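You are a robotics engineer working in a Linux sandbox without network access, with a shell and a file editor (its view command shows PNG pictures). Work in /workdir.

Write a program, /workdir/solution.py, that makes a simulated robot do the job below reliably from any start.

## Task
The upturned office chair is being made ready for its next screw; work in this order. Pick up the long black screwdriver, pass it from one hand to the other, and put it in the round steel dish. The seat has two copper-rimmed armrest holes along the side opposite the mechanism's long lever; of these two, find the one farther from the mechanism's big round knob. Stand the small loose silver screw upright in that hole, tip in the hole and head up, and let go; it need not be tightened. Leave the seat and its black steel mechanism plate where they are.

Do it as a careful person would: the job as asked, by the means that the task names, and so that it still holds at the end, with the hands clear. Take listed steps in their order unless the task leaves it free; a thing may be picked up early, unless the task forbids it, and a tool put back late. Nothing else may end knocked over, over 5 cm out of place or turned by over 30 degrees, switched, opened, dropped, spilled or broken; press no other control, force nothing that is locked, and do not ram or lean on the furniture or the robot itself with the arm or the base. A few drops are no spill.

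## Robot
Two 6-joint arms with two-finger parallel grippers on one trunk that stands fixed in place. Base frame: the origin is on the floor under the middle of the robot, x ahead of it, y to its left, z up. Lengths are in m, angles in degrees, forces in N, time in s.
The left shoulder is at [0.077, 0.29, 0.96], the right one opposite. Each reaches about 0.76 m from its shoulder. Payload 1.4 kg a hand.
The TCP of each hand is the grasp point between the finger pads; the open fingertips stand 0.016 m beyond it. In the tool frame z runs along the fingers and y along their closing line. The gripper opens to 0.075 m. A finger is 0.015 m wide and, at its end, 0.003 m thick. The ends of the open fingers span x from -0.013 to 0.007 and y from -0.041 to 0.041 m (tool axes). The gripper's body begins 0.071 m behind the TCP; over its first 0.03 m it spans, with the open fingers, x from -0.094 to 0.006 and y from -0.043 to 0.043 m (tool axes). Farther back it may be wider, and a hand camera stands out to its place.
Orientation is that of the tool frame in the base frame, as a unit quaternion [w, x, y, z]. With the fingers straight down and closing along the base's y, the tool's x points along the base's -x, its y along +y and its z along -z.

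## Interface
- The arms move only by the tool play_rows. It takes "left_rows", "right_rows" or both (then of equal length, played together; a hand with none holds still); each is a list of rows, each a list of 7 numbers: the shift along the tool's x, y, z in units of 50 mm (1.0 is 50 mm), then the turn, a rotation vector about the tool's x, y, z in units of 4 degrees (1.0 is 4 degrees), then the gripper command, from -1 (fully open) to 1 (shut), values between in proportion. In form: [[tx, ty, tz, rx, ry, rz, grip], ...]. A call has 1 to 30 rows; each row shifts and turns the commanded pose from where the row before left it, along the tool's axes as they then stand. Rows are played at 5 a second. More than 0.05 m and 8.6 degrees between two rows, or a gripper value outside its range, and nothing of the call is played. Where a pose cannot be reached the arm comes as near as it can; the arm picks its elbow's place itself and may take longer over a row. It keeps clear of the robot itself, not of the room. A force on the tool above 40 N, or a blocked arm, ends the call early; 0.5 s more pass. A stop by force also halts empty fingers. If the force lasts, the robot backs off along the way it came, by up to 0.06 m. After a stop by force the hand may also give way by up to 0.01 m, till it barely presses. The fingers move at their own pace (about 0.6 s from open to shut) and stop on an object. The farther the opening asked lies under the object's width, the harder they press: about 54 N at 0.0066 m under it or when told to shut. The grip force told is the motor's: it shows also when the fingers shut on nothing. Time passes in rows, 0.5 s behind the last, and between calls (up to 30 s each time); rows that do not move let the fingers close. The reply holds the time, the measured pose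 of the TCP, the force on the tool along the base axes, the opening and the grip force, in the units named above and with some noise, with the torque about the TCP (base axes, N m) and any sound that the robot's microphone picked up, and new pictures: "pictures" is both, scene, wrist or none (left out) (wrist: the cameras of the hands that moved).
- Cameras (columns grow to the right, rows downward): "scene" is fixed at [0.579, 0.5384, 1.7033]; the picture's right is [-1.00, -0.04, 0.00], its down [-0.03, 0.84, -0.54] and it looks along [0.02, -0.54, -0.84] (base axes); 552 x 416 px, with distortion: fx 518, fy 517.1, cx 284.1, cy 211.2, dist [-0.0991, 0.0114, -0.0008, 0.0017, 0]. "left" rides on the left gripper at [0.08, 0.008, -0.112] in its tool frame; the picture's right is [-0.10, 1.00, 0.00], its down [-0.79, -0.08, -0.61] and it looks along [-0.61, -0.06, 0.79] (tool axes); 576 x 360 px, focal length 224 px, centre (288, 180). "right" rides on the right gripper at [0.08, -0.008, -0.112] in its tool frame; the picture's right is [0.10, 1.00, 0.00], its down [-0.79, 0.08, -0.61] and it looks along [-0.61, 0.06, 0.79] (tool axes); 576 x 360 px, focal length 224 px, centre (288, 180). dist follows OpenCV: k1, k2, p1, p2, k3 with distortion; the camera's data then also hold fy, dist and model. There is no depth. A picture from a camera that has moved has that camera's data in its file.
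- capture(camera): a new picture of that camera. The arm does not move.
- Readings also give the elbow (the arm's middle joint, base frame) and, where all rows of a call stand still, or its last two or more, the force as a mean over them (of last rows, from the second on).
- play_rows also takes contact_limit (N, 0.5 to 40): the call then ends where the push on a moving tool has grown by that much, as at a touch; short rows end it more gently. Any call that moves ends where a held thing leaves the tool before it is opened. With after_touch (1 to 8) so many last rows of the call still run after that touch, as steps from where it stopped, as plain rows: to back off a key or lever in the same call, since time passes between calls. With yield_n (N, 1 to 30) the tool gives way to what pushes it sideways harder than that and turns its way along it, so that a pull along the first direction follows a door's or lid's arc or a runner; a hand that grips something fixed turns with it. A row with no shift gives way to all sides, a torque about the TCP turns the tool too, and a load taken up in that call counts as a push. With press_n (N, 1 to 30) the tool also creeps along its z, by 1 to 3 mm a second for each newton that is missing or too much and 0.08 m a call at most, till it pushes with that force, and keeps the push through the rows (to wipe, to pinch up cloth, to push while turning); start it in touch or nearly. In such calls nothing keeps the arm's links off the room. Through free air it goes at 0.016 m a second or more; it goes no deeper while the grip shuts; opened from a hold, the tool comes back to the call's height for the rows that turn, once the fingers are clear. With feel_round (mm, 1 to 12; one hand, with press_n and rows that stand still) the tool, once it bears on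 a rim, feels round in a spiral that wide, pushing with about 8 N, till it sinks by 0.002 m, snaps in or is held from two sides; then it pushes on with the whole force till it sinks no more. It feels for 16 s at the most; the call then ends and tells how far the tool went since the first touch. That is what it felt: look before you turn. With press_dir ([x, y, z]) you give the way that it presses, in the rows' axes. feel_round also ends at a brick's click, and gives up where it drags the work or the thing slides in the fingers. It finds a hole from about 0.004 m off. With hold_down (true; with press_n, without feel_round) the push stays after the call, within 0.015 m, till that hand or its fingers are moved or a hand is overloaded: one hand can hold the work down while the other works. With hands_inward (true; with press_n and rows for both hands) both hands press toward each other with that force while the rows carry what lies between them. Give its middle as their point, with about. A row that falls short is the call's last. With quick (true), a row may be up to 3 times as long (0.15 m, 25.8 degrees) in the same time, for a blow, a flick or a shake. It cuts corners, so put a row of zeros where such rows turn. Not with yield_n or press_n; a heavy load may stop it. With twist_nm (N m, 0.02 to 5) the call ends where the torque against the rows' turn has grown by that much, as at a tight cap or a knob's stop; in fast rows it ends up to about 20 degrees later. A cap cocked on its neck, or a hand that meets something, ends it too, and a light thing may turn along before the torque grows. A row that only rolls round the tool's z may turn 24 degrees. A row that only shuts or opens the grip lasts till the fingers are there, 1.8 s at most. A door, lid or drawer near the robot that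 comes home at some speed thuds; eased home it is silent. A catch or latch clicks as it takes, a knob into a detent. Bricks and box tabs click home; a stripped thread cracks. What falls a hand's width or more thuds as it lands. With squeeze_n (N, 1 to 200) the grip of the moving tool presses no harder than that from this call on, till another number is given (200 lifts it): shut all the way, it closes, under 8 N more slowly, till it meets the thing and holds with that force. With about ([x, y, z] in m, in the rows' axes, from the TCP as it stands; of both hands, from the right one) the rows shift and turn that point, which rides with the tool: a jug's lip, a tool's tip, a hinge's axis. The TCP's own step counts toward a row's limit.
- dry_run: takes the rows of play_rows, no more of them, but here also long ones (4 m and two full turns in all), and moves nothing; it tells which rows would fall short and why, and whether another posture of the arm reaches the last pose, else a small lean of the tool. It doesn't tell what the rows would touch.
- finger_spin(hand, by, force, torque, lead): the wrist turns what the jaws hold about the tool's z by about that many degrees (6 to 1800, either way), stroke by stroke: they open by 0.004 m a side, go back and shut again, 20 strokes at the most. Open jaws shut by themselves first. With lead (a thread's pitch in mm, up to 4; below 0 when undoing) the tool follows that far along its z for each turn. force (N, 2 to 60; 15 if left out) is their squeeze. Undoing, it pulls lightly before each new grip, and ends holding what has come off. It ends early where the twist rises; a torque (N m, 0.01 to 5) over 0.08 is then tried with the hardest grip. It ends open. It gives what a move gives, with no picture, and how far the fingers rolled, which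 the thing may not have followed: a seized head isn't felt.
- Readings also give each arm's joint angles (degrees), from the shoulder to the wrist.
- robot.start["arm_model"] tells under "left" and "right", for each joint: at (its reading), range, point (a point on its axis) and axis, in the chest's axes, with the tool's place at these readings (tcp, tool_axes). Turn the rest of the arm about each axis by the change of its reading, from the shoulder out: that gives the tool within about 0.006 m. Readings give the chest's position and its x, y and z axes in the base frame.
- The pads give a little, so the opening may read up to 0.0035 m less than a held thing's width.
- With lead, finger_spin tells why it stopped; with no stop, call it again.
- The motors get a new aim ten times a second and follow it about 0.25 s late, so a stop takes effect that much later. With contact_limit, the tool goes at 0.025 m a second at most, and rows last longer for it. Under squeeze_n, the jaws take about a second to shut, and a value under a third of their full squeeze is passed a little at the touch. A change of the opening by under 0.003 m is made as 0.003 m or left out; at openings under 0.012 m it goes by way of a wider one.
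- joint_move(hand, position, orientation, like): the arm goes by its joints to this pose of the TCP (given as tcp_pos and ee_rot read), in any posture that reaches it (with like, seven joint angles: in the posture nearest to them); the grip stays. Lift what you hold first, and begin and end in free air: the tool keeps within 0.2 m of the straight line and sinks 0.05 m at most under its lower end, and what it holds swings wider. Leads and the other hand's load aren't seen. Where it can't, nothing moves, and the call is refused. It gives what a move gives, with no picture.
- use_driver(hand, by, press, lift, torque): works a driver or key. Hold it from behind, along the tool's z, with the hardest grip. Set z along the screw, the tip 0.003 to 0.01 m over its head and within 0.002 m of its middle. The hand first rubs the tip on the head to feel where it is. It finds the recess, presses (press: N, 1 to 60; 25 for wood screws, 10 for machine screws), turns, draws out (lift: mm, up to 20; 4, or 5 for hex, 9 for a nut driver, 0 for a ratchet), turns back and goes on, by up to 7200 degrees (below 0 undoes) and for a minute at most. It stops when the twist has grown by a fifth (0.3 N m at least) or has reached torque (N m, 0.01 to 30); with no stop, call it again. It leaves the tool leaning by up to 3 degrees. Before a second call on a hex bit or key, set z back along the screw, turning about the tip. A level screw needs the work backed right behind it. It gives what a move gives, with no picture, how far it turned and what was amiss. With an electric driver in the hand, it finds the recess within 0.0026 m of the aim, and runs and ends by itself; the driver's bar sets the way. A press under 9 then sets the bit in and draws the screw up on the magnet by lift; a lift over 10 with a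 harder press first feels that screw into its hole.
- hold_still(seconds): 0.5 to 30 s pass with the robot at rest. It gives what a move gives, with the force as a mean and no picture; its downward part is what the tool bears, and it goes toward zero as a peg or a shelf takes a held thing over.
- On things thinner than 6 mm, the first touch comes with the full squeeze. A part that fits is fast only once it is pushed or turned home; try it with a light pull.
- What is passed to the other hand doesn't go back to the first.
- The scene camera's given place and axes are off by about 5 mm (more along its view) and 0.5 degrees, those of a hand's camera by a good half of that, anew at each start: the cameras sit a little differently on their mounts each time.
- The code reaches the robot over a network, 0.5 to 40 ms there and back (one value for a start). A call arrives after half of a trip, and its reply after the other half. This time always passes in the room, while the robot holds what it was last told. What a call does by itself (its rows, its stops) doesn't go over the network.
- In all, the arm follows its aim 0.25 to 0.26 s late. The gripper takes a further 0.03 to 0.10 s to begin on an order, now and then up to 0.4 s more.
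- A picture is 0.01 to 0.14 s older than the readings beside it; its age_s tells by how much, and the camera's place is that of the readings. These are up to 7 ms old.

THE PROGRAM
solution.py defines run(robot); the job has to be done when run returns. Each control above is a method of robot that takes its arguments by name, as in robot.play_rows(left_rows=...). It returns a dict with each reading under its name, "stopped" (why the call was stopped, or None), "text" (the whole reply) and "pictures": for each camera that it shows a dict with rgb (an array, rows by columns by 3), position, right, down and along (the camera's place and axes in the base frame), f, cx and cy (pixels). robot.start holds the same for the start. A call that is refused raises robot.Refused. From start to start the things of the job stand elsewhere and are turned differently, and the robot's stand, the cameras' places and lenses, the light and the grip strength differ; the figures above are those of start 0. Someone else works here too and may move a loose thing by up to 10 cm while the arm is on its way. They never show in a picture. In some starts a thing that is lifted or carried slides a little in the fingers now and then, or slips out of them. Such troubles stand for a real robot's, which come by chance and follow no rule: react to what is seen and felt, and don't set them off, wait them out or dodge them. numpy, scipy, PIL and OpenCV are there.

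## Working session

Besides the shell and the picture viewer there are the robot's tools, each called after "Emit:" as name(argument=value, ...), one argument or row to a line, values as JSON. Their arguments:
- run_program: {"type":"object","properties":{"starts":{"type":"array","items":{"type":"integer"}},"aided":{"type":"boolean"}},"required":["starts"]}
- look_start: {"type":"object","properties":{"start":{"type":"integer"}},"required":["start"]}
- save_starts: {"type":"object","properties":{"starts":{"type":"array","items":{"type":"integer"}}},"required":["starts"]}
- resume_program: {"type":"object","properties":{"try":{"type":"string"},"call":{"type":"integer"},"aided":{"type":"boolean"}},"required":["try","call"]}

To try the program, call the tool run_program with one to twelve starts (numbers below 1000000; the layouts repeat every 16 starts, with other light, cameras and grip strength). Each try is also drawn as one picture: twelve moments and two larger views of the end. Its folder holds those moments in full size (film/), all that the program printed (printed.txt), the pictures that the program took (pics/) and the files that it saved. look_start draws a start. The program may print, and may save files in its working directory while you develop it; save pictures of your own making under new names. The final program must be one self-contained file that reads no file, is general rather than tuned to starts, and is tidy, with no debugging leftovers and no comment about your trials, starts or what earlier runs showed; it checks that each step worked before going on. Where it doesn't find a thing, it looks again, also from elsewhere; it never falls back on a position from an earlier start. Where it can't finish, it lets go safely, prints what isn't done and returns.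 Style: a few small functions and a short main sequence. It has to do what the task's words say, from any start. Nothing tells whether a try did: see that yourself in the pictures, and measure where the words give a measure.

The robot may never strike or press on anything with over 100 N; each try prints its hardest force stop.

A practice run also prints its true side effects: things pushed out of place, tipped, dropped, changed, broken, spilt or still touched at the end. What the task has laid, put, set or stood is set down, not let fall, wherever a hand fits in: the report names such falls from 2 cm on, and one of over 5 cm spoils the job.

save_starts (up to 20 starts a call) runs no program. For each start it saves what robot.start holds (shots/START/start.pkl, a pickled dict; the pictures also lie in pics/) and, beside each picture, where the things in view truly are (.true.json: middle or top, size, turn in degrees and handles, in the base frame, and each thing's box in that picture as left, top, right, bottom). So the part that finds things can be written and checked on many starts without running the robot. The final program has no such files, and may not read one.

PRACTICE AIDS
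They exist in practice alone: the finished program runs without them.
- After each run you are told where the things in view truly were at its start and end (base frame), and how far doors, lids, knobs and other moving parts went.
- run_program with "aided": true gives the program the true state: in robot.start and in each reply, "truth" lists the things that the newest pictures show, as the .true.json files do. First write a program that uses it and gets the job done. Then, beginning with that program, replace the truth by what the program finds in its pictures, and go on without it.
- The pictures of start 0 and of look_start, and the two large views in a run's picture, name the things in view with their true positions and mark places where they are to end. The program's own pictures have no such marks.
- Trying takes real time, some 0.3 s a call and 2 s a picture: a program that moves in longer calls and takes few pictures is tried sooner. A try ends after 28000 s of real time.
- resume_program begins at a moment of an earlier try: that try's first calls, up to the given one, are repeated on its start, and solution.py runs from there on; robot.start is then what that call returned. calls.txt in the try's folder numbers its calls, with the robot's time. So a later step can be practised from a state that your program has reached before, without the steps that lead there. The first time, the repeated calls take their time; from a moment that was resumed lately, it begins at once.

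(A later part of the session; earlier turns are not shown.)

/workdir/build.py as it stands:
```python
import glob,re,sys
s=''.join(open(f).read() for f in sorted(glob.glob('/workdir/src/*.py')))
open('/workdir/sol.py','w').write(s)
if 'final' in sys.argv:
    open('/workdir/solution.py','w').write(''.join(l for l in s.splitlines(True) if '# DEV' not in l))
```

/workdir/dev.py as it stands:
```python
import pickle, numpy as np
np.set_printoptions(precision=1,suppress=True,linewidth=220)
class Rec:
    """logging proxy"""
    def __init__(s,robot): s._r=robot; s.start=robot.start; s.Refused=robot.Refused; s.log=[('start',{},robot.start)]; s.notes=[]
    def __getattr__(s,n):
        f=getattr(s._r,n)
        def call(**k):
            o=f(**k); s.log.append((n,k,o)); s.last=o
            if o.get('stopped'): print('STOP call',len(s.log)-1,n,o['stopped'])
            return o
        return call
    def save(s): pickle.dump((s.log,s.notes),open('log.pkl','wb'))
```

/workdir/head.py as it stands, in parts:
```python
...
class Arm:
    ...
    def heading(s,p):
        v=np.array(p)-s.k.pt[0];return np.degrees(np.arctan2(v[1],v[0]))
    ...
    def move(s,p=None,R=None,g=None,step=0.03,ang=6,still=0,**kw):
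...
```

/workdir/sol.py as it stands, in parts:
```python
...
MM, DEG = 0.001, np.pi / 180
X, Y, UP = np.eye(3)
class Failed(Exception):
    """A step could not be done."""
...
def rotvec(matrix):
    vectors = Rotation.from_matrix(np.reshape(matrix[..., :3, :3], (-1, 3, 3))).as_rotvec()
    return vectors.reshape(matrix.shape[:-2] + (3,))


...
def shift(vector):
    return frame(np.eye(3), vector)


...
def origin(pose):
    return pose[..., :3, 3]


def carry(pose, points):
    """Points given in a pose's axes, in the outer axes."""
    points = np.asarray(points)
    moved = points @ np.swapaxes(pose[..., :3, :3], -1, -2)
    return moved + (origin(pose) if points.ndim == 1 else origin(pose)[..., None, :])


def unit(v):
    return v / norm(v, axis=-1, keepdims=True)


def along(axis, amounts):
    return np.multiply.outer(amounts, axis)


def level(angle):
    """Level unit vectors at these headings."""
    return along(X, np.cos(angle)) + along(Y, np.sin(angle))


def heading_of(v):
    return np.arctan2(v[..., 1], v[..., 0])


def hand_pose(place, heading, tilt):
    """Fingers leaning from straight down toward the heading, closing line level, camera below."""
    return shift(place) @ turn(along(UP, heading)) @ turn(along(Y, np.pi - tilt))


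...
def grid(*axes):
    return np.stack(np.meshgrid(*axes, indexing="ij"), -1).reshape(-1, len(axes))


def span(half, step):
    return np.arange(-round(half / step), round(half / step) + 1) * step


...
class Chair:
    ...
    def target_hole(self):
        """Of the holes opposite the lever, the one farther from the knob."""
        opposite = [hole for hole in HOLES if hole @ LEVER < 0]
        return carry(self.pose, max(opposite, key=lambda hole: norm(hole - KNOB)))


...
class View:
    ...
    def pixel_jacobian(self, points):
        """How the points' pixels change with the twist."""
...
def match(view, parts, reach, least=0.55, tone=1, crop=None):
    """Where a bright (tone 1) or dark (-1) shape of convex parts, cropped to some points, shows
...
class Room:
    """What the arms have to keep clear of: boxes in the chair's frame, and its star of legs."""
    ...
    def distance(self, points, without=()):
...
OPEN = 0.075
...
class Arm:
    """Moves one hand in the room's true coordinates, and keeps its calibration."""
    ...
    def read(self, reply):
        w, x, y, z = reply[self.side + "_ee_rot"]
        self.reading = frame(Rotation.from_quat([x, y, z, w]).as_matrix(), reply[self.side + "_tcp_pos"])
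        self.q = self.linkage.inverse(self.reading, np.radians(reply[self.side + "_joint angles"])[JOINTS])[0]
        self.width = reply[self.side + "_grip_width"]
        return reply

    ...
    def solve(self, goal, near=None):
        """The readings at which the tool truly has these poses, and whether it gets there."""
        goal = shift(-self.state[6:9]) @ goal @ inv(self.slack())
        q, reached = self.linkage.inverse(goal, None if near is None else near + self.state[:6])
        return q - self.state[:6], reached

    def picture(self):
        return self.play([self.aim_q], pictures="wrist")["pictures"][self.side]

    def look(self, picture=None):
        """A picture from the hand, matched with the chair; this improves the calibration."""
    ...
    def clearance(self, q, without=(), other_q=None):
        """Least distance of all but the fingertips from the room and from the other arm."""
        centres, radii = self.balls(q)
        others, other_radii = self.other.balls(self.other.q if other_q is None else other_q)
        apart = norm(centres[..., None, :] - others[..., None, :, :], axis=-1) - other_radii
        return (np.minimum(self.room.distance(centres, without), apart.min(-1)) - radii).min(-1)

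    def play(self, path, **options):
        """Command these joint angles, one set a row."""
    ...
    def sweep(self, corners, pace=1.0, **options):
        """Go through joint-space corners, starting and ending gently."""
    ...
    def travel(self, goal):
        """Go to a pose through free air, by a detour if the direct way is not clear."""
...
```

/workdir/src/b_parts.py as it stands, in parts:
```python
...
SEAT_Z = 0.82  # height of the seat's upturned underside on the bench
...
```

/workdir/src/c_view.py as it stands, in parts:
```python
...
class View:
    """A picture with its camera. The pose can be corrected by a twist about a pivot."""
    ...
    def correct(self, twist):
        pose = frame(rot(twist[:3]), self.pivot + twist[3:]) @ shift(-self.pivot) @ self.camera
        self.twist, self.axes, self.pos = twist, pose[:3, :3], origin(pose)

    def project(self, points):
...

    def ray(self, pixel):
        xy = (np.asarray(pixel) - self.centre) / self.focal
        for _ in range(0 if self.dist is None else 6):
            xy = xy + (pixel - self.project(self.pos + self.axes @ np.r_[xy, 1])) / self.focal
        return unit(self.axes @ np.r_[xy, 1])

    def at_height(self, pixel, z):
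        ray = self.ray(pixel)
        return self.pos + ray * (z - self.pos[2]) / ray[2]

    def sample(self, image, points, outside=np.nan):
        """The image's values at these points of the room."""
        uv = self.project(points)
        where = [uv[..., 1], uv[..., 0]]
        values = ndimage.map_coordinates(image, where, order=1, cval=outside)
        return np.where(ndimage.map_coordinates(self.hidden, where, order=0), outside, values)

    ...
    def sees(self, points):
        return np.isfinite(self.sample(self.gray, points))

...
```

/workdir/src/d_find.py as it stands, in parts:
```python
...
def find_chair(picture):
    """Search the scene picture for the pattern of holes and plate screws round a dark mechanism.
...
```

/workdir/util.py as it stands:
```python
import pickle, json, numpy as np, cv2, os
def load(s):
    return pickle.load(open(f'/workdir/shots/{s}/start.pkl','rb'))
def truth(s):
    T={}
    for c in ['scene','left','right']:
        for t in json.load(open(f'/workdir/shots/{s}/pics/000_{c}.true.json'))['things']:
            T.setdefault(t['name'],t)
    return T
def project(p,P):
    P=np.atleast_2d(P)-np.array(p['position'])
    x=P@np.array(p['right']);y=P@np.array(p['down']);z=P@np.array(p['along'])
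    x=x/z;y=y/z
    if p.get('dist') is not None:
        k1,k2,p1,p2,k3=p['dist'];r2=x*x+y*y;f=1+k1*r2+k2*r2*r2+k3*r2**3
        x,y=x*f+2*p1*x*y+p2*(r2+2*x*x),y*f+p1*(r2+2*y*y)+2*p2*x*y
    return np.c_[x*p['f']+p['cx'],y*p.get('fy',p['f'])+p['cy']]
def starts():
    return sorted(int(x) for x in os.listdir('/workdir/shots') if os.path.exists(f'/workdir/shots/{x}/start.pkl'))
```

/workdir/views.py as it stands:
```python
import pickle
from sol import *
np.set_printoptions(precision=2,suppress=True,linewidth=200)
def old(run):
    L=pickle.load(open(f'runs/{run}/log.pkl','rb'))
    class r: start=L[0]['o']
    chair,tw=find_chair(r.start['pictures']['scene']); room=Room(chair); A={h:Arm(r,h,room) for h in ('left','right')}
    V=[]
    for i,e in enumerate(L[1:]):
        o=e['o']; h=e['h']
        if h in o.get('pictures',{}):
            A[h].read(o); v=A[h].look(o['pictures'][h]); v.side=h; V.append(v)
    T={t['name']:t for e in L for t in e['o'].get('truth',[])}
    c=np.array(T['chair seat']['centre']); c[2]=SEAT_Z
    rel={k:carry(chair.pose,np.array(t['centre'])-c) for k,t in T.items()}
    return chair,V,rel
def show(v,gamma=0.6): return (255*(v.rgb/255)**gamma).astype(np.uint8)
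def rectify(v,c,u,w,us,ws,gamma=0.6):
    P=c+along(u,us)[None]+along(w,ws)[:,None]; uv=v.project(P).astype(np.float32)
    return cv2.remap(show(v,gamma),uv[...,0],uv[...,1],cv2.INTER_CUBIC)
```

View /workdir/viz/a.png

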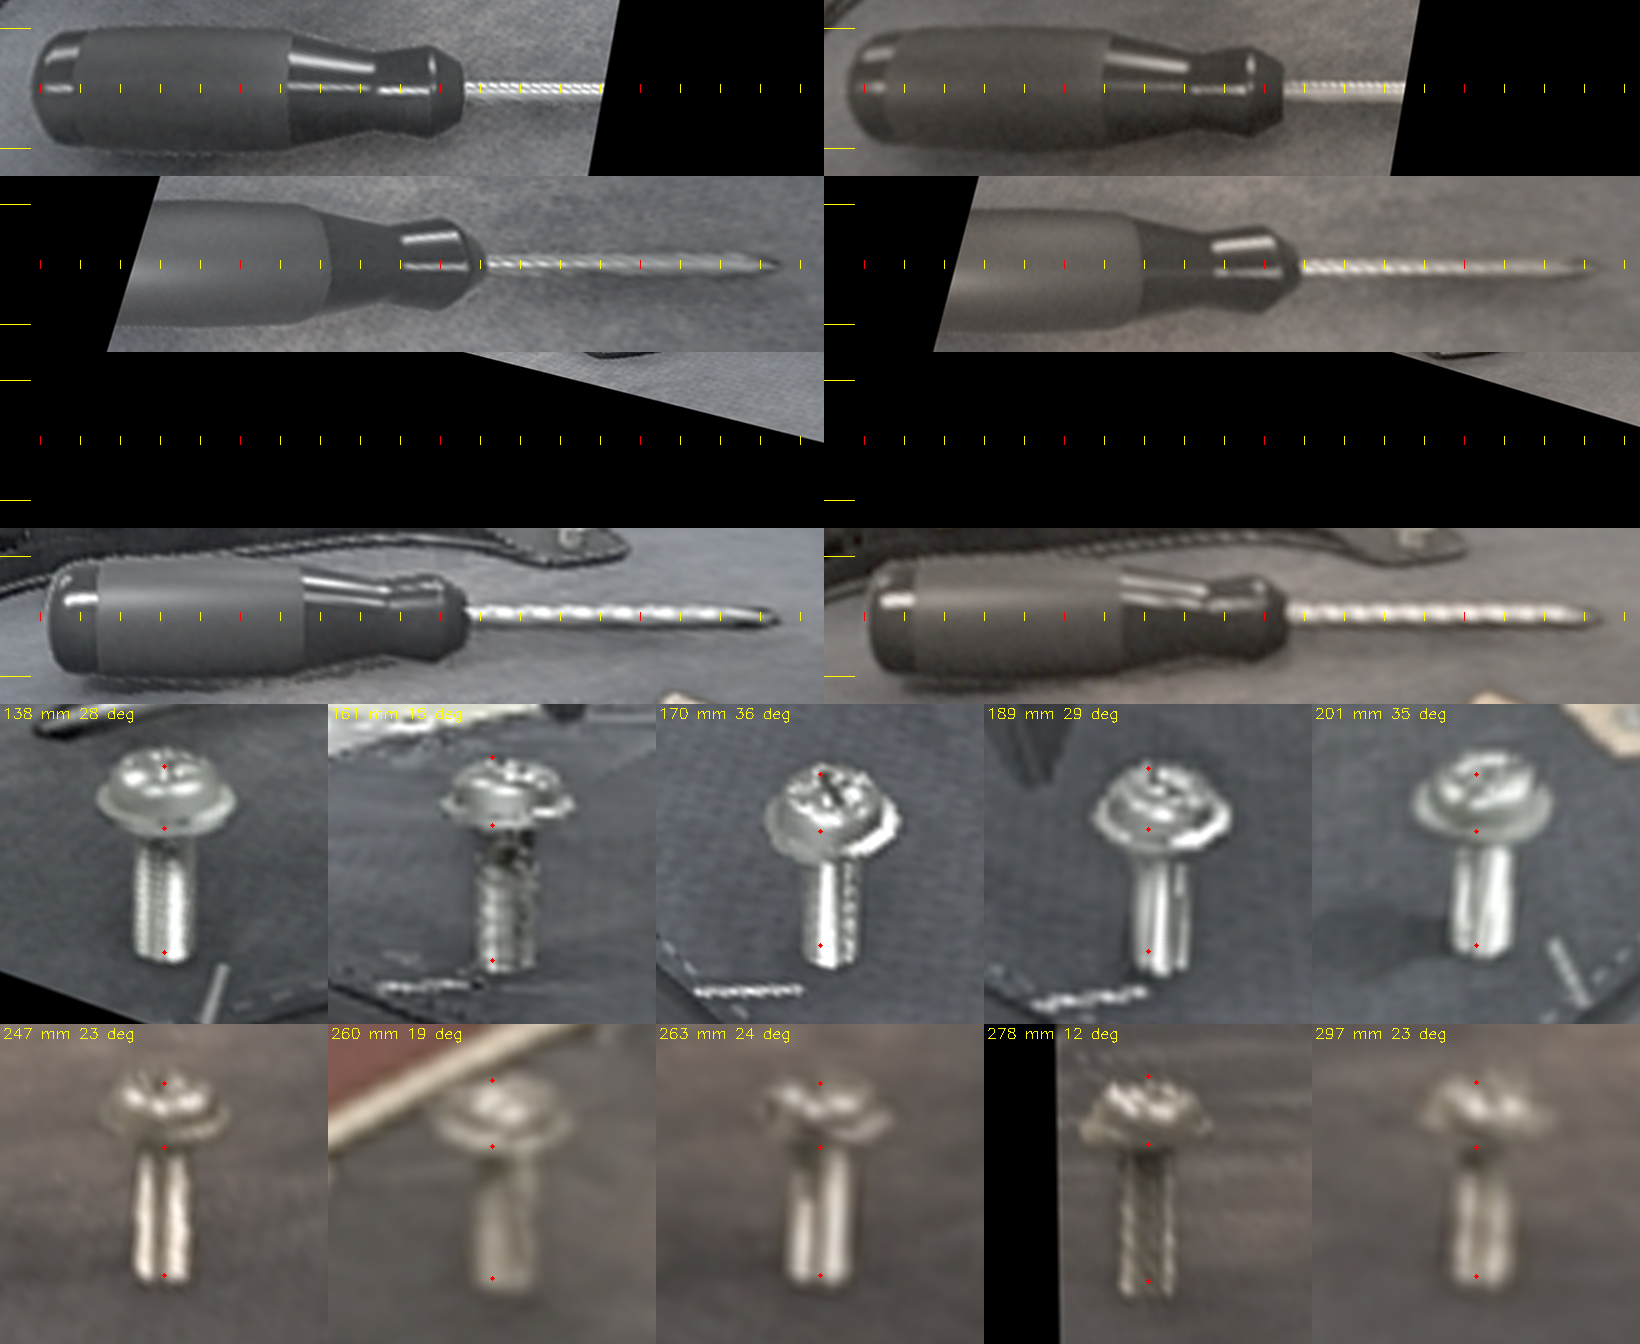

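```bash
cd /workdir; cat >> src/b_parts.py <<'EOF'

def outline(*groups):
    """Sample points on the outline of a turned part. Each group is a list of circles (place along
    the axis, radius) and the outward directions wanted there (degrees from the axis)."""
    return np.array([[s * MM, r * MM, way * DEG] for circles, ways in groups for s, r in circles for way in ways])


BENCH_Z = 0.75
SIDES = (-90, 90)
DRIVER_LENGTH, HANDLE_RADIUS = 0.186, 0.015
HANDLE = outline(([(8, 14), (25, 15), (45, 15), (62, 14.3), (70, 12.8), (77, 11.2), (85, 9.7), (97, 11)], SIDES),
                 ([(1, 9)], (180,)), ([(3, 12)], (-135, 135)), ([(102, 9.5)], (-55, 55)))
SHAFT = outline(([(s, 2.6) for s in range(112, 180, 9)], SIDES))
SCREW_LENGTH, FLANGE_AT, FLANGE_WIDTH = 0.021, 0.0166, 0.0132
SCREW = outline(([(1.5, 3), (5, 3), (8.5, 3), (16.6, 6.6)], SIDES), ([(0.3, 2.7)], (180, -145, 145)),
                ([(19.8, 4.2)], (-45, 45, 0)), ([(16, 6.6)], (-130, 130)))
DISH_RADIUS, DISH_HEIGHT = 0.075, 0.043
DISH_RIM = outline(([(43, 74.5)], range(0, 360, 10)))

EOF
cat >> src/d_find.py <<'EOF'

def contrast(view, start, axis, samples, pixels=1.2):
    """How much brighter a turned part is just inside its outline than just outside, from -1 to 1,
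    for each guess of its pose and each sample. It is 0 where the view does not show it."""
    s, radius, way = samples.T[..., None]
    axis = np.broadcast_to(axis, start.shape)[:, None]
    middle = start[:, None] + s * axis
    sight = middle - view.pos
    side = unit(np.cross(axis, sight))
    normal = np.cross(unit(sight), side) * np.cos(way) + side * np.sin(way)
    edge = middle + radius * unit(normal - (normal * axis).sum(-1, keepdims=True) * axis)
    step = normal * norm(sight, axis=-1, keepdims=True) * pixels / view.focal[0]
    return np.nan_to_num(np.tanh((view.sample(view.gray, edge - step) - view.sample(view.gray, edge + step)) / 0.15))


def search(fit, guesses, spread, keep=160):
    """The best of many guesses, improved by random trials round the best ones; and its fit."""
    random, scores = np.random.default_rng(0), fit(guesses)
    for scale in 0.75 ** np.arange(9):
        best = np.argsort(-scores)[:max(int(keep * scale ** 1.5), 6)]
        trials = np.repeat(guesses[best], 10, 0)
        trials = trials + random.normal(size=trials.shape) * spread * scale
        guesses, scores = np.r_[guesses[best], trials], np.r_[scores[best], fit(trials)]
    return guesses[scores.argmax()], scores.max()


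def glints(view, z, inside):
    """Places at this height, within a region, where the view shows something small and bright."""
    gray = cv2.GaussianBlur(view.gray, (0, 0), 0.7)
    raised = gray - cv2.morphologyEx(gray, cv2.MORPH_OPEN, np.ones((15, 15)))
    pixels = np.argwhere((raised > 0.15) & (gray == ndimage.maximum_filter(gray, 3)) & (view.hidden == 0))
    places = view.at_height(pixels[np.argsort(-raised[tuple(pixels.T)])][:, ::-1], z)
    return places[inside(places)][:400]


def direction(heading, slope):
    return level(heading) * np.cos(slope)[..., None] + along(UP, np.sin(slope))


def driver_fit(views, butt, axis):
    total = 0
    for view in views:
        shaft = contrast(view, butt, axis, SHAFT, 1.5).reshape(len(butt), -1, 2).mean(-1)
        total = total - 0.6 * contrast(view, butt, axis, HANDLE, 1.5).mean(-1) + 0.4 * np.abs(shaft).mean(-1)
    return total / len(views)


def lying_driver(guesses, z):
    """Butt and axis of a screwdriver on a level top, from its shaft's middle and its heading."""
    axis = direction(guesses[..., 2], np.array(-5.3 * DEG))
    return guesses * [1, 1, 0] + UP * (z + 0.0058) - 0.145 * axis, axis


def find_driver(views, inside, z=SEAT_Z):
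    """The screwdriver lying at this height: its butt, its axis and how well they fit."""
    places = np.concatenate([glints(view, z + 0.006, inside) for view in views])[:, :2]
    guesses = np.c_[np.repeat(places, 60, 0), np.tile(np.arange(60) * 6 * DEG, len(places))]
    if not len(guesses):
        return None, None, 0
    best, fit = search(lambda g: driver_fit(views, *lying_driver(g, z)), guesses, [0.005, 0.005, 3 * DEG])
    return *lying_driver(best, z), fit


def screw_fit(views, tip, axis):
    return sum(contrast(view, tip, axis, SCREW).mean(-1) for view in views) / len(views)


def find_screw(views, inside):
    """The screw standing on the seat: its tip and how well that fits."""
    places = np.concatenate([glints(view, SEAT_Z + z, inside) for view in views for z in (0.006, 0.019)])
    if not len(places):
        return None, 0
    places[:, 2] = SEAT_Z
    return search(lambda g: screw_fit(views, g, UP) * inside(g), places, [0.003, 0.003, 0])


def find_dish(views, places):
    """The middle of the dish's foot, near one of these places, and how well it fits."""
    def fit(guesses):
        edges = [np.abs(contrast(view, guesses, UP, DISH_RIM)).mean(-1) for view in views]
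        return np.mean(edges, 0)
    return search(fit, places, [0.004, 0.004, 0])

EOF
python3 - <<'EOF'
s=open('/workdir/src/c_view.py').read()
i=s.index('    def ray('); j=s.index('    def sample(')
s=s[:i]+'''    def at_height(self, pixels, z):
        """Where the rays through these pixels come down to a height (far off, if they rise)."""
        rays = np.c_[(pixels - self.centre) / self.focal, np.ones(len(pixels))]
        for _ in range(0 if self.dist is None else 6):
            rays[:, :2] += (pixels - self.project(self.pos + rays @ self.axes.T)) / self.focal
        rays = rays @ self.axes.T
        return self.pos + rays * (z - self.pos[2]) / np.minimum(rays[:, 2:], -1e-3)

'''+s[j:]
open('/workdir/src/c_view.py','w').write(s)
EOF
python3 build.py; cat > t4.py <<'EOF'
from views import *
from util import load,truth,starts
import time
for s in starts():
    st=load(s); T=truth(s); chair,tw=find_chair(st['pictures']['scene'])
    v=View(st['pictures']['scene'],origin(chair.pose)); v.correct(tw)
    c=np.array(T['chair seat']['centre']); c[2]=SEAT_Z
    rel={k:carry(chair.pose,np.array(t['centre'])-c) for k,t in T.items()}
    def on_seat(p):
        l=carry(inv(chair.pose),p); return (np.abs(l[:,0])<0.235)&(np.abs(l[:,1])<0.26)&~((np.abs(l[:,0]+0.005)<0.09)&(np.abs(l[:,1]-0.01)<0.122))
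    t=time.time(); b,u,f=find_driver([v],on_seat); t1=time.time()
    out='%2d drv %.2f %s %.1f'%(s,f,((b+u*0.093-rel.get('black screwdriver',0))/MM).round(1),heading_of(u)/DEG)
    p,f=find_screw([v],on_seat); t2=time.time(); out+=' | screw %.2f %s'%(f,((p-rel.get('loose screw',0))/MM)[:2].round(1))
    G=carry(chair.pose,grid(np.arange(-0.25,0.2,0.005),np.arange(0.3,0.55,0.005),[BENCH_Z-SEAT_Z]))
    p,f=find_dish([v],G); out+=' | dish %.2f %s'%(f,((p-rel['screw dish'])/MM)[:2].round(1))
    print(out,'t %.1f %.1f %.1f'%(t1-t,t2-t1,time.time()-t2), 'yaw %.1f'%(rotvec(chair.pose)[2]/DEG))
EOF
python3 t4.py
```

```text
 0 drv 0.97 [ 0.7 -2.9 -0.4] 96.2 | screw 1.00 [-0.8 -1. ] | dish 0.86 [ 0.5 -0.6] t 0.2 0.0 0.2 yaw 0.4
 1 drv 0.95 [-1.4 -0.1 -0.4] 96.0 | screw 0.84 [ 135.  -368.8] | dish 0.87 [ 2.5 -5.2] t 0.2 0.0 0.2 yaw -0.0
 2 drv 0.95 [-1.1 -3.9 -0.4] 96.3 | screw 1.00 [ 1.2 -1.8] | dish 0.91 [ 1.9 -4. ] t 0.2 0.0 0.1 yaw 0.2
 3 drv 0.92 [-1.5 -2.4 -0.4] 96.8 | screw 0.90 [  47.  -397.6] | dish 0.92 [ 3.9 -2. ] t 0.2 0.0 0.1 yaw 0.3
 4 drv 0.92 [-1.2 -3.5 -0.4] 95.7 | screw 0.97 [ 120.7 -401.3] | dish 0.93 [2.4 1.6] t 0.3 0.0 0.1 yaw -0.0
 5 drv 0.94 [-1.1 -2.5 -0.4] 95.6 | screw 1.00 [ 2.9 -0.4] | dish 0.87 [ 3.  -2.1] t 0.2 0.0 0.1 yaw -0.4
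 6 drv 0.98 [ 0.2 -0.9 -0.4] 96.8 | screw 0.99 [-0.1 -1.5] | dish 0.90 [ 0.4 -0.2] t 0.2 0.0 0.1 yaw 0.6
 7 drv 0.92 [12.3  9.  -0.4] 98.8 | screw 1.00 [ 2.7 -0.4] | dish 0.92 [3.3 3.3] t 0.1 0.0 0.1 yaw -0.2
 8 drv 0.86 [-1.9  3.1 -0.4] 95.9 | screw 0.99 [ 1.2 -1.1] | dish 0.92 [ 0.1 -3. ] t 0.2 0.0 0.1 yaw -0.2
10 drv 0.95 [ 1.7 -2.4 -0.4] 96.3 | screw 0.99 [-0.2  0.6] | dish 0.87 [ 0.3 -0.8] t 0.2 0.0 0.1 yaw 0.3
11 drv 0.88 [10.8  9.4 -0.4] 99.5 | screw 1.00 [ 1.8 -0.3] | dish 0.90 [ 1.7 -3.6] t 0.2 0.0 0.1 yaw 0.2
13 drv 0.94 [-1.3 -4.5 -0.4] 95.8 | screw 0.70 [ 11.5 146.4] | dish 0.89 [ 0.9 -2. ] t 0.2 0.0 0.2 yaw 0.1
14 drv 0.91 [-0.2 -2.9 -0.4] 95.7 | screw 0.99 [1.  0.9] | dish 0.85 [ 3.7 -1.1] t 0.2 0.0 0.2 yaw -0.2
15 drv 0.91 [-0.4 -3.3 -0.4] 96.1 | screw 0.99 [ 3.5 -0.7] | dish 0.94 [0.5 0.8] t 0.3 0.0 0.1 yaw -0.3
17 drv 0.91 [-0.2 -2.  -0.4] 95.6 | screw 0.97 [  75.9 -107.3] | dish 0.88 [ 2.3 -2.6] t 0.2 0.0 0.2 yaw -0.1
18 drv 0.90 [-0.   0.2 -0.4] 95.9 | screw 0.99 [-1.5 -1. ] | dish 0.90 [ 0. -1.] t 0.3 0.1 0.2 yaw -0.0
19 drv 0.90 [13.6  9.2 -0.4] 101.2 | screw 1.00 [ 2.1 -1.1] | dish 0.97 [2.5 2. ] t 0.2 0.0 0.2 yaw 0.2
20 drv 0.97 [-0.   1.3 -0.4] 96.6 | screw 0.99 [-1.6 -0.5] | dish 0.91 [-1.4  0.7] t 0.2 0.0 0.1 yaw -0.1
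21 drv 0.98 [ 0.   1.3 -0.4] 96.7 | screw 1.00 [0.2 0. ] | dish 0.84 [-1.   4.1] t 0.1 0.0 0.1 yaw 0.4
22 drv 0.93 [-2.5 -3.8 -0.4] 96.4 | screw 1.00 [ 2.7 -0.2] | dish 0.93 [ 6.4 -0.4] t 0.2 0.0 0.1 yaw 0.4
23 drv 0.90 [ 1.1 -3.8 -0.4] 96.0 | screw 1.00 [ 0.3 -1. ] | dish 0.91 [ 2.7 -0.2] t 0.2 0.0 0.1 yaw -0.1
24 drv 0.89 [12.1 15.7 -0.4] 98.9 | screw 0.99 [0.8 0.2] | dish 0.93 [4.5 1.2] t 0.1 0.0 0.1 yaw -0.1
25 drv 0.90 [-0.5 -2.8 -0.4] 96.0 | screw 0.99 [ 385.6 -343.2] | dish 0.90 [3.5 1.6] t 0.2 0.0 0.1 yaw -0.1
26 drv 0.93 [ 0.7 -3.3 -0.4] 96.1 | screw 0.98 [ 0.3 -0.1] | dish 0.82 [3.  2.1] t 0.2 0.0 0.1 yaw 0.1
27 drv 0.93 [-1.8 -1.  -0.4] 95.1 | screw 0.99 [ 2.3 -0.9] | dish 0.88 [1.6 0.8] t 0.2 0.0 0.1 yaw -0.7
28 drv 0.92 [-2.5 -3.5 -0.4] 95.9 | screw 1.00 [ 2.3 -0.3] | dish 0.93 [ 6.8 -1.4] t 0.2 0.0 0.1 yaw -0.1
29 drv 0.94 [-1.7 -4.1 -0.4] 96.1 | screw 0.96 [  22.9 -267.4] | dish 0.93 [3.2 1.6] t 0.3 0.0 0.1 yaw 0.0
30 drv 0.93 [-0.8 -2.4 -0.4] 96.2 | screw 1.00 [ 2.5 -1.1] | dish 0.81 [4.3 1.2] t 0.3 0.0 0.1 yaw 0.4
31 drv 0.89 [11.9 13.7 -0.4] 99.6 | screw 1.00 [1.5 0.9] | dish 0.91 [ 4.3 -0.3] t 0.2 0.0 0.2 yaw 0.2
```

```bash
cd /workdir; cat > t5.py <<'EOF'
from views import *
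for run in ('003_start4','003_start11'):
    chair,V,rel=old(run)
    def on_seat(p):
        l=carry(inv(chair.pose),p); return (np.abs(l[:,0])<0.235)&(np.abs(l[:,1])<0.26)&~((np.abs(l[:,0]+0.005)<0.09)&(np.abs(l[:,1]-0.01)<0.122))
    for i,v in enumerate(V):
        b,u,f=find_driver([v],on_seat); out='%2d %s'%(i,v.side[0])
        if f: out+=' drv %.2f %s %.1f'%(f,((b+u*0.093-rel['black screwdriver'])/MM)[:2].round(1),heading_of(u)/DEG)
        p,f=find_screw([v],on_seat)
        c=rel['loose screw']*[1,1,0]+UP*SEAT_Z
        if f: out+=' | screw %.2f %s (true %.2f, d %.0f el %.0f)'%(f,((p-c)/MM)[:2].round(1),screw_fit([v],c[None],UP)[0],norm(c-v.pos)/MM,np.arcsin(unit(v.pos-c)[2])/DEG)
        if v.sees(rel['screw dish'][None])[0]:
            G=carry(chair.pose,grid(np.arange(-0.25,0.2,0.005),np.arange(0.3,0.55,0.005),[BENCH_Z-SEAT_Z]))
            p,f=find_dish([v],G); out+=' | dish %.2f %s'%(f,((p-rel['screw dish'])/MM)[:2].round(1))
        print(out)
EOF
python3 t5.py
```

```text
 0 r drv 0.79 [-10.6  -1. ] 83.8 | screw 0.70 [-11.3 -67.1] (true 0.43, d 321 el 24) | dish 0.78 [316.1   8.7]
 1 r drv 0.88 [0.4 1.7] 95.1 | screw 0.99 [-1.3 -3.8] (true 0.88, d 289 el 28) | dish 0.65 [ -0.3 -19.3]
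 2 r drv 0.93 [1.2 0.7] 95.6 | screw 0.71 [ 347.9 -249.5] (true 0.00, d 241 el 32)
 3 r drv 0.77 [-0.2  0.5] 96.2 | screw 0.72 [ 310.4 -164. ] (true 0.00, d 202 el 55)
 4 r drv 0.99 [ 0.8 -0.8] 96.3 | screw 0.60 [ 428.5 -171.2] (true 0.00, d 188 el 66)
 5 r drv 0.78 [183.5  28. ] 26.3 | screw 0.96 [-0.2 -3.3] (true 0.53, d 244 el 26) | dish 0.64 [ 7.5 11.1]
 6 r drv 0.82 [0.1 1.8] 96.0 | screw 0.99 [ 1.1 -1. ] (true 0.97, d 255 el 41)
 7 r drv 0.69 [291.5  18.1] -159.1 | screw 0.93 [-1.  -3.5] (true 0.79, d 213 el 41) | dish 0.61 [82.3  5.8]
 8 r drv 0.84 [295.5 -92.2] 43.9 | screw 0.99 [-0.3 -2.6] (true 0.56, d 176 el 38) | dish 0.71 [7.2 6.8]
 9 r drv 0.73 [310.5 -64.3] -14.0 | screw 0.63 [ 397.1 -138.7] (true 0.00, d 124 el 50) | dish 0.73 [5.2 1.2]
10 r drv 0.80 [ 298.9 -137.8] 4.0 | screw 0.93 [-0.3 -2.8] (true 0.06, d 164 el 19) | dish 0.73 [297.4  19.6]
11 r drv 0.80 [394.1 -62.5] 176.7 | screw 1.00 [-0.7 -2.6] (true 0.64, d 194 el 32) | dish 0.75 [319.9  23.7]
12 r drv 0.83 [-1.6  4.3] 90.0 | screw 0.98 [-3.2 -3.8] (true 0.95, d 293 el 25) | dish 0.79 [312.4  16.4]
13 l drv 0.79 [ 287.  -194.3] -78.4 | screw 0.96 [-0.5 -0.9] (true 0.91, d 298 el 27) | dish 0.77 [1.5 3.5]
14 l drv 0.89 [-1.6  5.7] 95.4 | screw 1.00 [-0.1 -0.9] (true 0.99, d 207 el 38)
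15 l drv 0.93 [-1.8 11.9] 96.2 | screw 0.94 [ 0.6 -0.5] (true 0.87, d 231 el 30)
16 l drv 0.92 [-0.7  7.7] 96.7 | screw 0.88 [-0.1  1.2] (true 0.86, d 232 el 28)
17 l drv 0.84 [185.5  48. ] -23.9 | screw 1.00 [ 1.4 -0.5] (true 0.96, d 143 el 31)
18 l drv 0.96 [ 2.7 -1.2] 95.9 | screw 1.00 [ 1.5 -0.5] (true 0.98, d 266 el 35)
19 l drv 0.88 [ 1.6 -0.9] 95.7 | screw 0.97 [ 0.3 -0.7] (true 0.93, d 226 el 36)
20 l drv 0.92 [ 167.2 -183.7] -61.1 | screw 0.79 [ 262.7 -320. ] (true 0.00, d 291 el 23) | dish 0.74 [ 1.3 -0.8]
21 l drv 0.86 [ 217.4 -249.1] 119.7 | screw 0.79 [ 236.8 -304.4] (true 0.00, d 273 el 11) | dish 0.84 [-0.6  2.3]
 0 r drv 0.76 [-13.4 -11.8] 77.7 | screw 0.83 [ 202.6 -162.8] (true 0.00, d 472 el 16) | dish 0.57 [-129.7  -43.2]
 1 r drv 0.87 [0.4 2.1] 95.7 | screw 0.96 [-3.2 -3.6] (true 0.92, d 417 el 19) | dish 0.74 [82.4 -4.1]
 2 r drv 0.79 [0.8 1.5] 94.4 | screw 0.83 [ 184.1 -170.5] (true 0.00, d 369 el 19)
 3 r drv 0.82 [369.6  67.9] 89.3 | screw 0.74 [ 147.4 -230.4] (true 0.00, d 306 el 29)
 4 r drv 0.99 [ 0.6 -0.3] 96.3 | screw 0.65 [-147.5 -115.7] (true 0.00, d 288 el 34)
 5 r drv 0.85 [314.6  27.7] -26.0 | screw 0.95 [ 0.9 -0.3] (true 0.93, d 380 el 17) | dish 0.73 [80.4 -2.1]
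 6 r drv 0.81 [-0.6 -1.1] 95.9 | screw 0.71 [-159.2   -4.4] (true 0.00, d 342 el 31)
 7 r drv 0.71 [317.9 -46.3] -179.3 | screw 0.99 [-1.9 -1.2] (true 0.99, d 333 el 26) | dish 0.57 [ 55.4 -28.8]
 8 r drv 0.86 [292.3 -85.9] 40.8 | screw 0.94 [-0.3 -3.5] (true 0.62, d 317 el 21) | dish 0.79 [ 6.7 -1. ]
 9 r drv 0.74 [293.  -50.3] -5.4 | screw 0.95 [-0.5 -2.1] (true 0.73, d 263 el 21) | dish 0.78 [ 3.4 -7.5]
10 r drv 0.77 [ 268.7 -211.2] -39.8 | screw 0.67 [97.2 33.8] (true 0.20, d 318 el 10) | dish 0.68 [5.2 6.4]
11 r drv 0.78 [ 325.6 -201.3] -62.3 | screw 0.87 [-2.8 -2.8] (true 0.82, d 343 el 18) | dish 0.75 [289.5  -5. ]
12 r drv 0.80 [-16.4   0.9] 76.8 | screw 0.85 [-1.3 -3.1] (true 0.67, d 446 el 16) | dish 0.77 [272.1  -2.8]
13 l drv 0.81 [ 315.9 -150.6] -35.5 | screw 0.96 [ 151.1 -321. ] (true 0.00, d 401 el 20) | dish 0.81 [1.  0.9]
14 l drv 0.88 [-0.2  2.7] 95.8 | screw 0.97 [ 0.7 -1. ] (true 0.95, d 300 el 24)
15 l drv 0.93 [-0.6  8.2] 96.7 | screw 0.92 [-0.4 -0.9] (true 0.89, d 267 el 26)
16 l drv 0.93 [-1.1  8.5] 96.3 | screw 0.91 [ 1.1 -1.6] (true 0.87, d 251 el 26)
17 l drv 0.86 [   8.8 -241. ] -27.9 | screw 0.89 [-3.8 -0.6] (true 0.81, d 281 el 14)
18 l drv 0.78 [  1.2 -17.5] -76.1 | screw 0.95 [ 2.1 -2.3] (true 0.91, d 317 el 27)
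19 l drv 0.89 [ 1.4 -0.2] 96.3 | screw 0.88 [0.  0.1] (true 0.88, d 356 el 23)
20 l drv 0.86 [ 116.2 -255.9] -55.4 | screw 0.95 [-1.   0.6] (true 0.94, d 335 el 19) | dish 0.69 [-0.4 -1.4]
21 l drv 0.79 [ 202.1 -252.1] 118.1 | screw 0.93 [  91.7 -428.9] (true 0.45, d 318 el 9) | dish 0.80 [ 4.1 -3.5]
```

```bash
cd /workdir; python3 - <<'EOF'
s=open('/workdir/src/e_arm.py').read()
s+='''    def move(self, goal, gain=1.0, **options):
        """Go straight toward a pose nearby, allowing for how far the hand trails its aim."""
        here = origin(self.pose())
        lag = np.clip(origin(self.pose(self.aim_q)) - here, -0.016, 0.016)
        aim = shift(lag - (1 - gain) * (origin(goal) - here)) @ goal
        return self.sweep([self.solve(aim, self.aim_q)[0]], **options)

    def settle(self, goal, within=(0.7, 0.7, 1.5), tries=8):
        """Creep up on a pose till the hand is within so many millimetres of it."""
        for _ in range(tries):
            miss = origin(goal) - origin(self.pose())
            if (np.abs(miss) < MM * np.array(within)).all():
                return True
            self.move(goal, max(0.7, 1 - 0.003 / norm(miss)))
        return False

    def grip(self, opening, **options):
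        self.opening = opening
        return self.play([self.aim_q] * 4, **options)

    def ease(self, poses, without=(), other_q=None):
        """How comfortable these poses are: 0 with room to spare, below -1 out of the question."""
        q, reached = self.solve(poses)
        slack = np.minimum(q - self.linkage.low, self.linkage.high - q) + self.state[:6] * 0
        cramped = np.maximum(1 - slack / (DEG * np.array([8, 8, 30, 10, 20, 10])), 0).max(-1)
        near = np.maximum(1 - self.clearance(q, without, other_q) / 0.03, 0)
        return np.where(reached, -(cramped / 0.75) ** 2 - (near / 0.87) ** 2, -100)

    def bearing(self, place):
        return heading_of(place - self.linkage.points[0])

'''
s=s.replace(" + self.state[:6] * 0","")
open('/workdir/src/e_arm.py','w').write(s)
s=open('/workdir/src/b_parts.py').read()
s+='''FINGER = MM * np.array([[2, 0, 15], [-3, 0, 15], [-12, 0, 8], [-22, 0, -20], [10, 0, -20], [6, 0, 8],
                        [3, 1.3, 16.5], [3, 3, 15], [8, 6.5, -20]])  # its end, the pad at y = 0

'''
open('/workdir/src/b_parts.py','w').write(s)
EOF
cat > src/f_look.py <<'EOF'

# ---------------------------------------------------------------- looking with the hands

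def rest_pose(arm, outward=25 * DEG):
    side = np.sign(arm.linkage.points[0, 1])
    return hand_pose([0.42, side * 0.44, 0.93], side * outward, 70 * DEG)


def align_camera(arm):
    """Find how the camera sits on the hand, from the open fingertips against the wall."""
    fingers = [(FINGER + Y * OPEN / 2) * [1, side, 1] for side in (-1, 1)]
    for outward in DEG * np.array([25, 5, 50]):
        arm.travel(rest_pose(arm, outward))
        view = View(arm.picture(), np.zeros(3), arm.mount)
        for reach in 18, 4:
            found = [match(view, [finger], reach, 0.85, -1, finger[finger[:, 2] > 0]) for finger in fingers]
            if not all(found):
                break
            slope = view.pixel_jacobian(np.array([finger[0] for finger in fingers]))[..., 3:]
            step = np.linalg.lstsq(slope.reshape(4, 3), np.ravel([f[0][1] for f in found]), rcond=None)[0]
            view.correct(view.twist + np.r_[0, 0, 0, step])
        else:
            arm.mount = shift(view.twist[3:]) @ arm.mount
            print(arm.side, "mount", view.twist[3:] / MM, [round(float(f[0][0]), 2) for f in found])  # DEV
            return
    raise Failed(f"the {arm.side} camera does not see its own fingertips")


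def watch(arm, place, distance=0.21, heading=None, steep=42 * DEG):
    """Look at a place, as nearly as can be from this distance, heading and steepness."""
    heading = arm.bearing(place) if heading is None else heading
    options = grid(span(60 * DEG, 10 * DEG), span(20 * DEG, 5 * DEG), span(0.06, 0.02))
    sight = along([-0.26, 0, 0.966], distance + 0.04 + options[:, 2] - 0.04) + origin(arm.mount)
    poses = hand_pose(place, heading + options[:, 0], 75 * DEG - steep + options[:, 1]) @ shift(-sight)
    low = np.maximum(0.05 - arm.room.distance(carry(poses, UP * 0.016)), 0)
    cost = (np.c_[options, low] ** 2 / np.array([50 * DEG, 20 * DEG, 0.08, 0.015]) ** 2).sum(1)
    arm.travel(poses[np.argmin(cost - 2 * arm.ease(poses))])
    return arm.look()

EOF
sed -i 's/distance + 0.04 + options\[:, 2\] - 0.04/distance + options[:, 2]/' src/f_look.py
python3 build.py
cat >> dev.py <<'EOF'
import sol
def true(robot,chair,name):
    for n,k,o in robot.log[::-1]:
        T={t['name']:t for t in o.get('truth') or []}
        if name in T:
            c=np.array([t for t in robot.start['truth'] if t['name']=='chair seat'][0]['centre']); c[2]=sol.SEAT_Z
            return sol.carry(chair.pose,np.array(T[name]['centre'])-c),T[name].get('tilt')
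EOF
cat > solution.py <<'EOF'
import sys; sys.path.insert(0,'/workdir')
from sol import *
from dev import Rec,true
def run(robot):
    robot=Rec(robot)
    try: main(robot)
    finally: robot.save()
def main(robot):
    chair,tw=find_chair(robot.start['pictures']['scene']); room=Room(chair)
    L,R=Arm(robot,'left',room),Arm(robot,'right',room); L.other,R.other=R,L
    align_camera(R); align_camera(L)
    hole=chair.target_hole()
    tr=lambda:true(robot,chair,'loose screw')
    tip=tr()[0]*[1,1,0]+UP*SEAT_Z
    vl=watch(L,tip); L.travel(rest_pose(L))
    a=R
    vr=watch(a,tip); print('marks',vl.marks_seen,vr.marks_seen)
    p,f=find_screw([vl,vr],lambda q:norm(q[:,:2]-tip[:2],axis=1)<0.02); print('screw',(p-tip)/MM,f)
    tip=p
    G=MM*np.array([-1,0,9])
    tilts=np.arange(25,62,1)*DEG
    pose=lambda t,tilt: hand_pose(t+UP*FLANGE_AT,a.bearing(t),tilt)@shift(-G)
    e=np.minimum(a.ease(pose(tip,tilts)),a.ease(pose(hole,tilts))); tilt=tilts[np.argmax(e-tilts*0.5)]; print('tilt',tilt/DEG,e.max())
    g=pose(tip,tilt)
    a.opening=0.035
    a.travel(shift(UP*0.04)@g); v=a.look()
    a.settle(shift(UP*0.016)@g,(1.5,1.5,3)); v=a.look()
    n=len(robot.log); ok=a.settle(g); v=a.look(); print('settle',ok,len(robot.log)-n,(origin(a.pose())-origin(g))/MM,v.marks_seen)
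    p,f=search(lambda q:screw_fit([v],q,UP),tip[None],0.0015*a.pose()[:3,1]*[1,1,0]*0+[0.001,0.001,0]); print('close look',(p-tip)/MM,f)
    ok=a.settle(g); print('settle',ok,(origin(a.pose())-origin(g))/MM)
    held=carry(inv(a.pose()),tip); print('held',held/MM)
    o=a.grip(0,squeeze_n=25); o=a.grip(0,pictures='wrist'); print('width',a.width,o[a.side+'_grasp_force'],(tr()[0]-tip)/MM,tr()[1])
    held[1]=0
    a.move(shift(UP*0.03)@g); v=a.look(); print('lifted',(tr()[0]-carry(a.pose(),held))/MM,tr()[1])
    gh=hand_pose(hole,a.bearing(hole),tilt)@shift(-held)
    a.move(shift(UP*0.025)@gh); v=a.look(); print('over',(tr()[0]-carry(a.pose(),held))/MM,tr()[1],v.marks_seen)
    vl=watch(L,hole,0.19,a.bearing(hole)-80*DEG,25*DEG)
    a.settle(shift(UP*0.008)@gh); v=a.look(); print('over',(tr()[0]-carry(a.pose(),held))/MM,tr()[1],v.marks_seen)
    ok=a.settle(shift(UP*0.004)@gh,(0.5,0.5,1.5)); v=a.look(); L.look(); print('over',ok,(carry(a.pose(),held)-hole)/MM,(tr()[0]-hole)/MM,tr()[1],v.marks_seen)
    down=(a.aim[:3,:3].T@-UP).tolist()
    o=a.play([a.aim_q]*5,press_n=6,feel_round=4,press_dir=down,pictures='wrist'); L.look()
    print(o['text'][:600]); print('after',(carry(a.pose(),held)-hole)/MM,(tr()[0]-hole)/MM,tr()[1])
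    a.aim,a.aim_q=a.reading,a.q
    a.grip(0.03); L.look(); print('open',(carry(a.pose(),held)-hole)/MM,(tr()[0]-hole)/MM,tr()[1])
    a.move(shift(UP*0.04)@a.pose()); L.look(); print('end',(tr()[0]-hole)/MM,tr()[1])
EOF
```

```text
(no output)
```

Emit:
run_program(
  starts=[2],
  aided=true,
)

```text
start 2: the program ran to its end; ended at 80 s after 43 calls; force stops 0; side effects: seat is still touched; picture: runs/009_start2/film.png
truly, at the start (base frame, m): black screwdriver middle [0.651, -0.23, 0.831], turned -84.0 degrees; screw dish middle [0.726, 0.078, 0.772], turned 82.0 degrees; loose screw middle [0.679, -0.084, 0.83], turned -67.0 degrees; chair seat middle [0.793, -0.28, 0.788], turned -90.0 degrees; chair mechanism middle [0.786, -0.269, 0.84], turned -90.0 degrees; castor socket middle [0.438, -0.216, 1.229], turned to -0.0 degrees (shut 0.0, open 360.0)
truly, at the end (base frame, m): black screwdriver middle [0.651, -0.23, 0.831], turned -84.0 degrees; screw dish middle [0.726, 0.078, 0.772], turned 82.0 degrees; loose screw middle [0.622, -0.184, 0.825], turned -98.0 degrees; leverless-side knobless-end armrest nut middle [0.599, -0.182, 0.819], turned -90.0 degrees; chair seat middle [0.793, -0.28, 0.788], turned -90.0 degrees; chair mechanism middle [0.786, -0.269, 0.84], turned -90.0 degrees; leverless-side knobless-end plate screw middle [0.711, -0.164, 0.824], turned 90.0 degrees; tilt housing middle [0.785, -0.288, 0.877], turned to -0.0 degrees (shut 0.0, open 12.0); leverless-side knob-end plate screw middle [0.711, -0.374, 0.824], turned 90.0 degrees; tilt lock middle [0.836, -0.262, 0.852], slid to 0.0 (shut 0.0, open 0.012); tilt tension knob middle [0.783, -0.347, 0.912], turned to 720.0 degrees (shut 0.0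, open 1800.0); lever-side knobless-end plate screw middle [0.861, -0.164, 0.818], turned -91.0 degrees; gas lift middle [0.783, -0.261, 1.113], slid to 0.07 (shut 0.0, open 0.1); castor socket middle [0.438, -0.216, 1.229], turned to -0.0 degrees (shut 0.0, open 360.0); star base middle [0.783, -0.261, 1.191], turned to 40.0 degrees (shut 0.0, open 360.0); castor socket middle [0.72, 0.081, 1.229], turned to -0.0 degrees (shut 0.0, open 360.0)
truly, parts that move: castor socket turns from 0 (shut) to 360 (open) degrees: -0 at the start, -0 to -0 on the way, -0 at the end; tilt tension knob turns from 0 (shut) to 1800 (open) degrees: 720 at the start, 720 to 720 on the way, 720 at the end; tilt housing turns from 0 (shut) to 12 (open) degrees: -0 at the start, -0 to -0 on the way, -0 at the end; gas lift slides from 0 (shut) to 100 (open) mm: 70 at the start, 70 to 70 on the way, 70 at the end; tilt lock slides from 0 (shut) to 12 (open) mm: 0 at the start, 0 to 0 on the way, 0 at the end; castor socket turns from 0 (shut) to 360 (open) degrees: -0 at the start, -0 to -0 on the way, -0 at the end; castor socket turns from 0 (shut) to 360 (open) degrees: -0 at the start, -0 to -0 on the way, -0 at the end; star base turns from 0 (shut) to 360 (open) degrees: 40 at the start, 40 to 40 on the way, 40 at the end
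right mount [-1.5  0.6 -4.8] [0.97, 0.96]
left mount [-0.9 -0.2 -1.2] [0.99, 0.96]
marks 13 5
screw [ 1.8 -1.3  0. ] 0.970222
tilt 45.0 -0.010929913526595001
settle True 4 [-1.6  1.  -0.5] 5
close look [-3.2 -0.7  0. ] 0.72970116
settle True [0.5 0.4 1. ]
held [12.1 -0.2 21. ]
width 0.0121 22.0 [-1.8  2.3 11. ] 2
lifted [-0.6  1.2 14.4] 2
over [ 0.2  0.8 14.1] 3 6
over [ 0.4 -0.2 14.4] 2 5
over True [ 1.  -1.   4.7] [ 1. -1. 19.] 2 6
t: 74.8
left_tcp_pos: [0.5631, -0.1124, 0.914]
left_ee_rot: [0.402, 0.497, 0.718, -0.274]
left_ft_force: [-3.5, 1.1, -0.1]
left_mean force: [-3.67, 2.41, 0.26]
left_ft_torque: [0.0, -0.02, 0.06]
left_grip_width: 0.0749
left_grasp_force: 0.0
left_joint angles: [33.3, 56.7, 0.0, 51.9, 18.7, 60.2, -21.2]
left_elbow: [0.2609, 0.1679, 1.105]
right_tcp_pos: [0.6158, -0.1756, 0.84]
right_ee_rot: [0.473, -0.106, 0.874, 0.031]
right_ft_force: [4.6, 1.4, 6.3]
right_mean force: [-0.57, -0.01, 5.75]
right_ft_torque: [-0.02, 0.08, -0.01]
right_grip_width: 0.0117
right_grasp_force: 22.0
right_joint angles: 
after [25.6  5.2 -8.1] [20.   3.1 10. ] 37
open [ 23.3   3.9 -11.1] [22.  -1.9  5. ] 77
end [22.  -1.9  5. ] 77
```

```bash
cd /workdir; cat > crop.py <<'EOF'
import sys,cv2,numpy as np,glob
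# crop.py run cols scale half  name:cx:cy ...   (rotated by 180 deg so that up is up)
run,cols,sc,hf=sys.argv[1],int(sys.argv[2]),float(sys.argv[3]),int(sys.argv[4]);ims=[]
for a in sys.argv[5:]:
    n,*c=a.split(':'); cx,cy=map(int,c) if c else (288,140)
    im=cv2.imread(glob.glob(f'runs/{run}*/pics/{n}*.png')[0]);im=(255*(im/255.)**0.7).astype(np.uint8)
    im=cv2.getRectSubPix(im,(2*hf+1,2*hf+1),(cx,cy))[::-1,::-1]
    im=cv2.resize(im,None,fx=sc,fy=sc,interpolation=cv2.INTER_CUBIC); cv2.putText(im,n,(3,16),0,0.55,(0,255,255),1);ims.append(im)
while len(ims)%cols: ims.append(np.zeros_like(ims[0]))
cv2.imwrite('viz/m.png',np.vstack([np.hstack(ims[i:i+cols]) for i in range(0,len(ims),cols)]))
EOF
ls runs/009_start2/pics/*.png | xargs -n1 basename | tr '\n' ' '; python3 - <<'EOF'
import pickle
log,_=pickle.load(open('/workdir/runs/009_start2/log.pkl','rb'))
for n,k,o in log:
    if 'feel_round' in k: print(k['press_dir'],o['text'][600:])
EOF
python3 crop.py 009 4 3 55 $(ls runs/009_start2/pics/*.png | xargs -n1 basename | sed 's/.png//' | tail -12)
```

```text
000_left.png 000_right.png 000_scene.png 003_right.png 006_left.png 009_left.png 013_right.png 016_right.png 018_right.png 023_right.png 029_right.png 032_right.png 034_right.png 037_left.png 043_right.png 046_right.png 047_left.png 048_right.png 050_left.png 052_left.png 054_left.png [0.7217338259144489, 0.04587818255150815, 0.6906485914679491] [13.4, 40.5, 0.0, 100.2, -17.4, 92.4, -1.6]
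right_elbow: [0.2461, -0.255, 1.161]
right joints allow a turn about the tool's z of: [120.0, -30.0]
the right tool went since the first touch: [0.0094, 0.002, -0.0036]
chest position: [-0.0002, -0.0001, 0.96]
chest axes: [[1.0, 0.0, 0.0001], [0.0, 1.0, 0.0], [-0.0001, 0.0, 1.0]]
```

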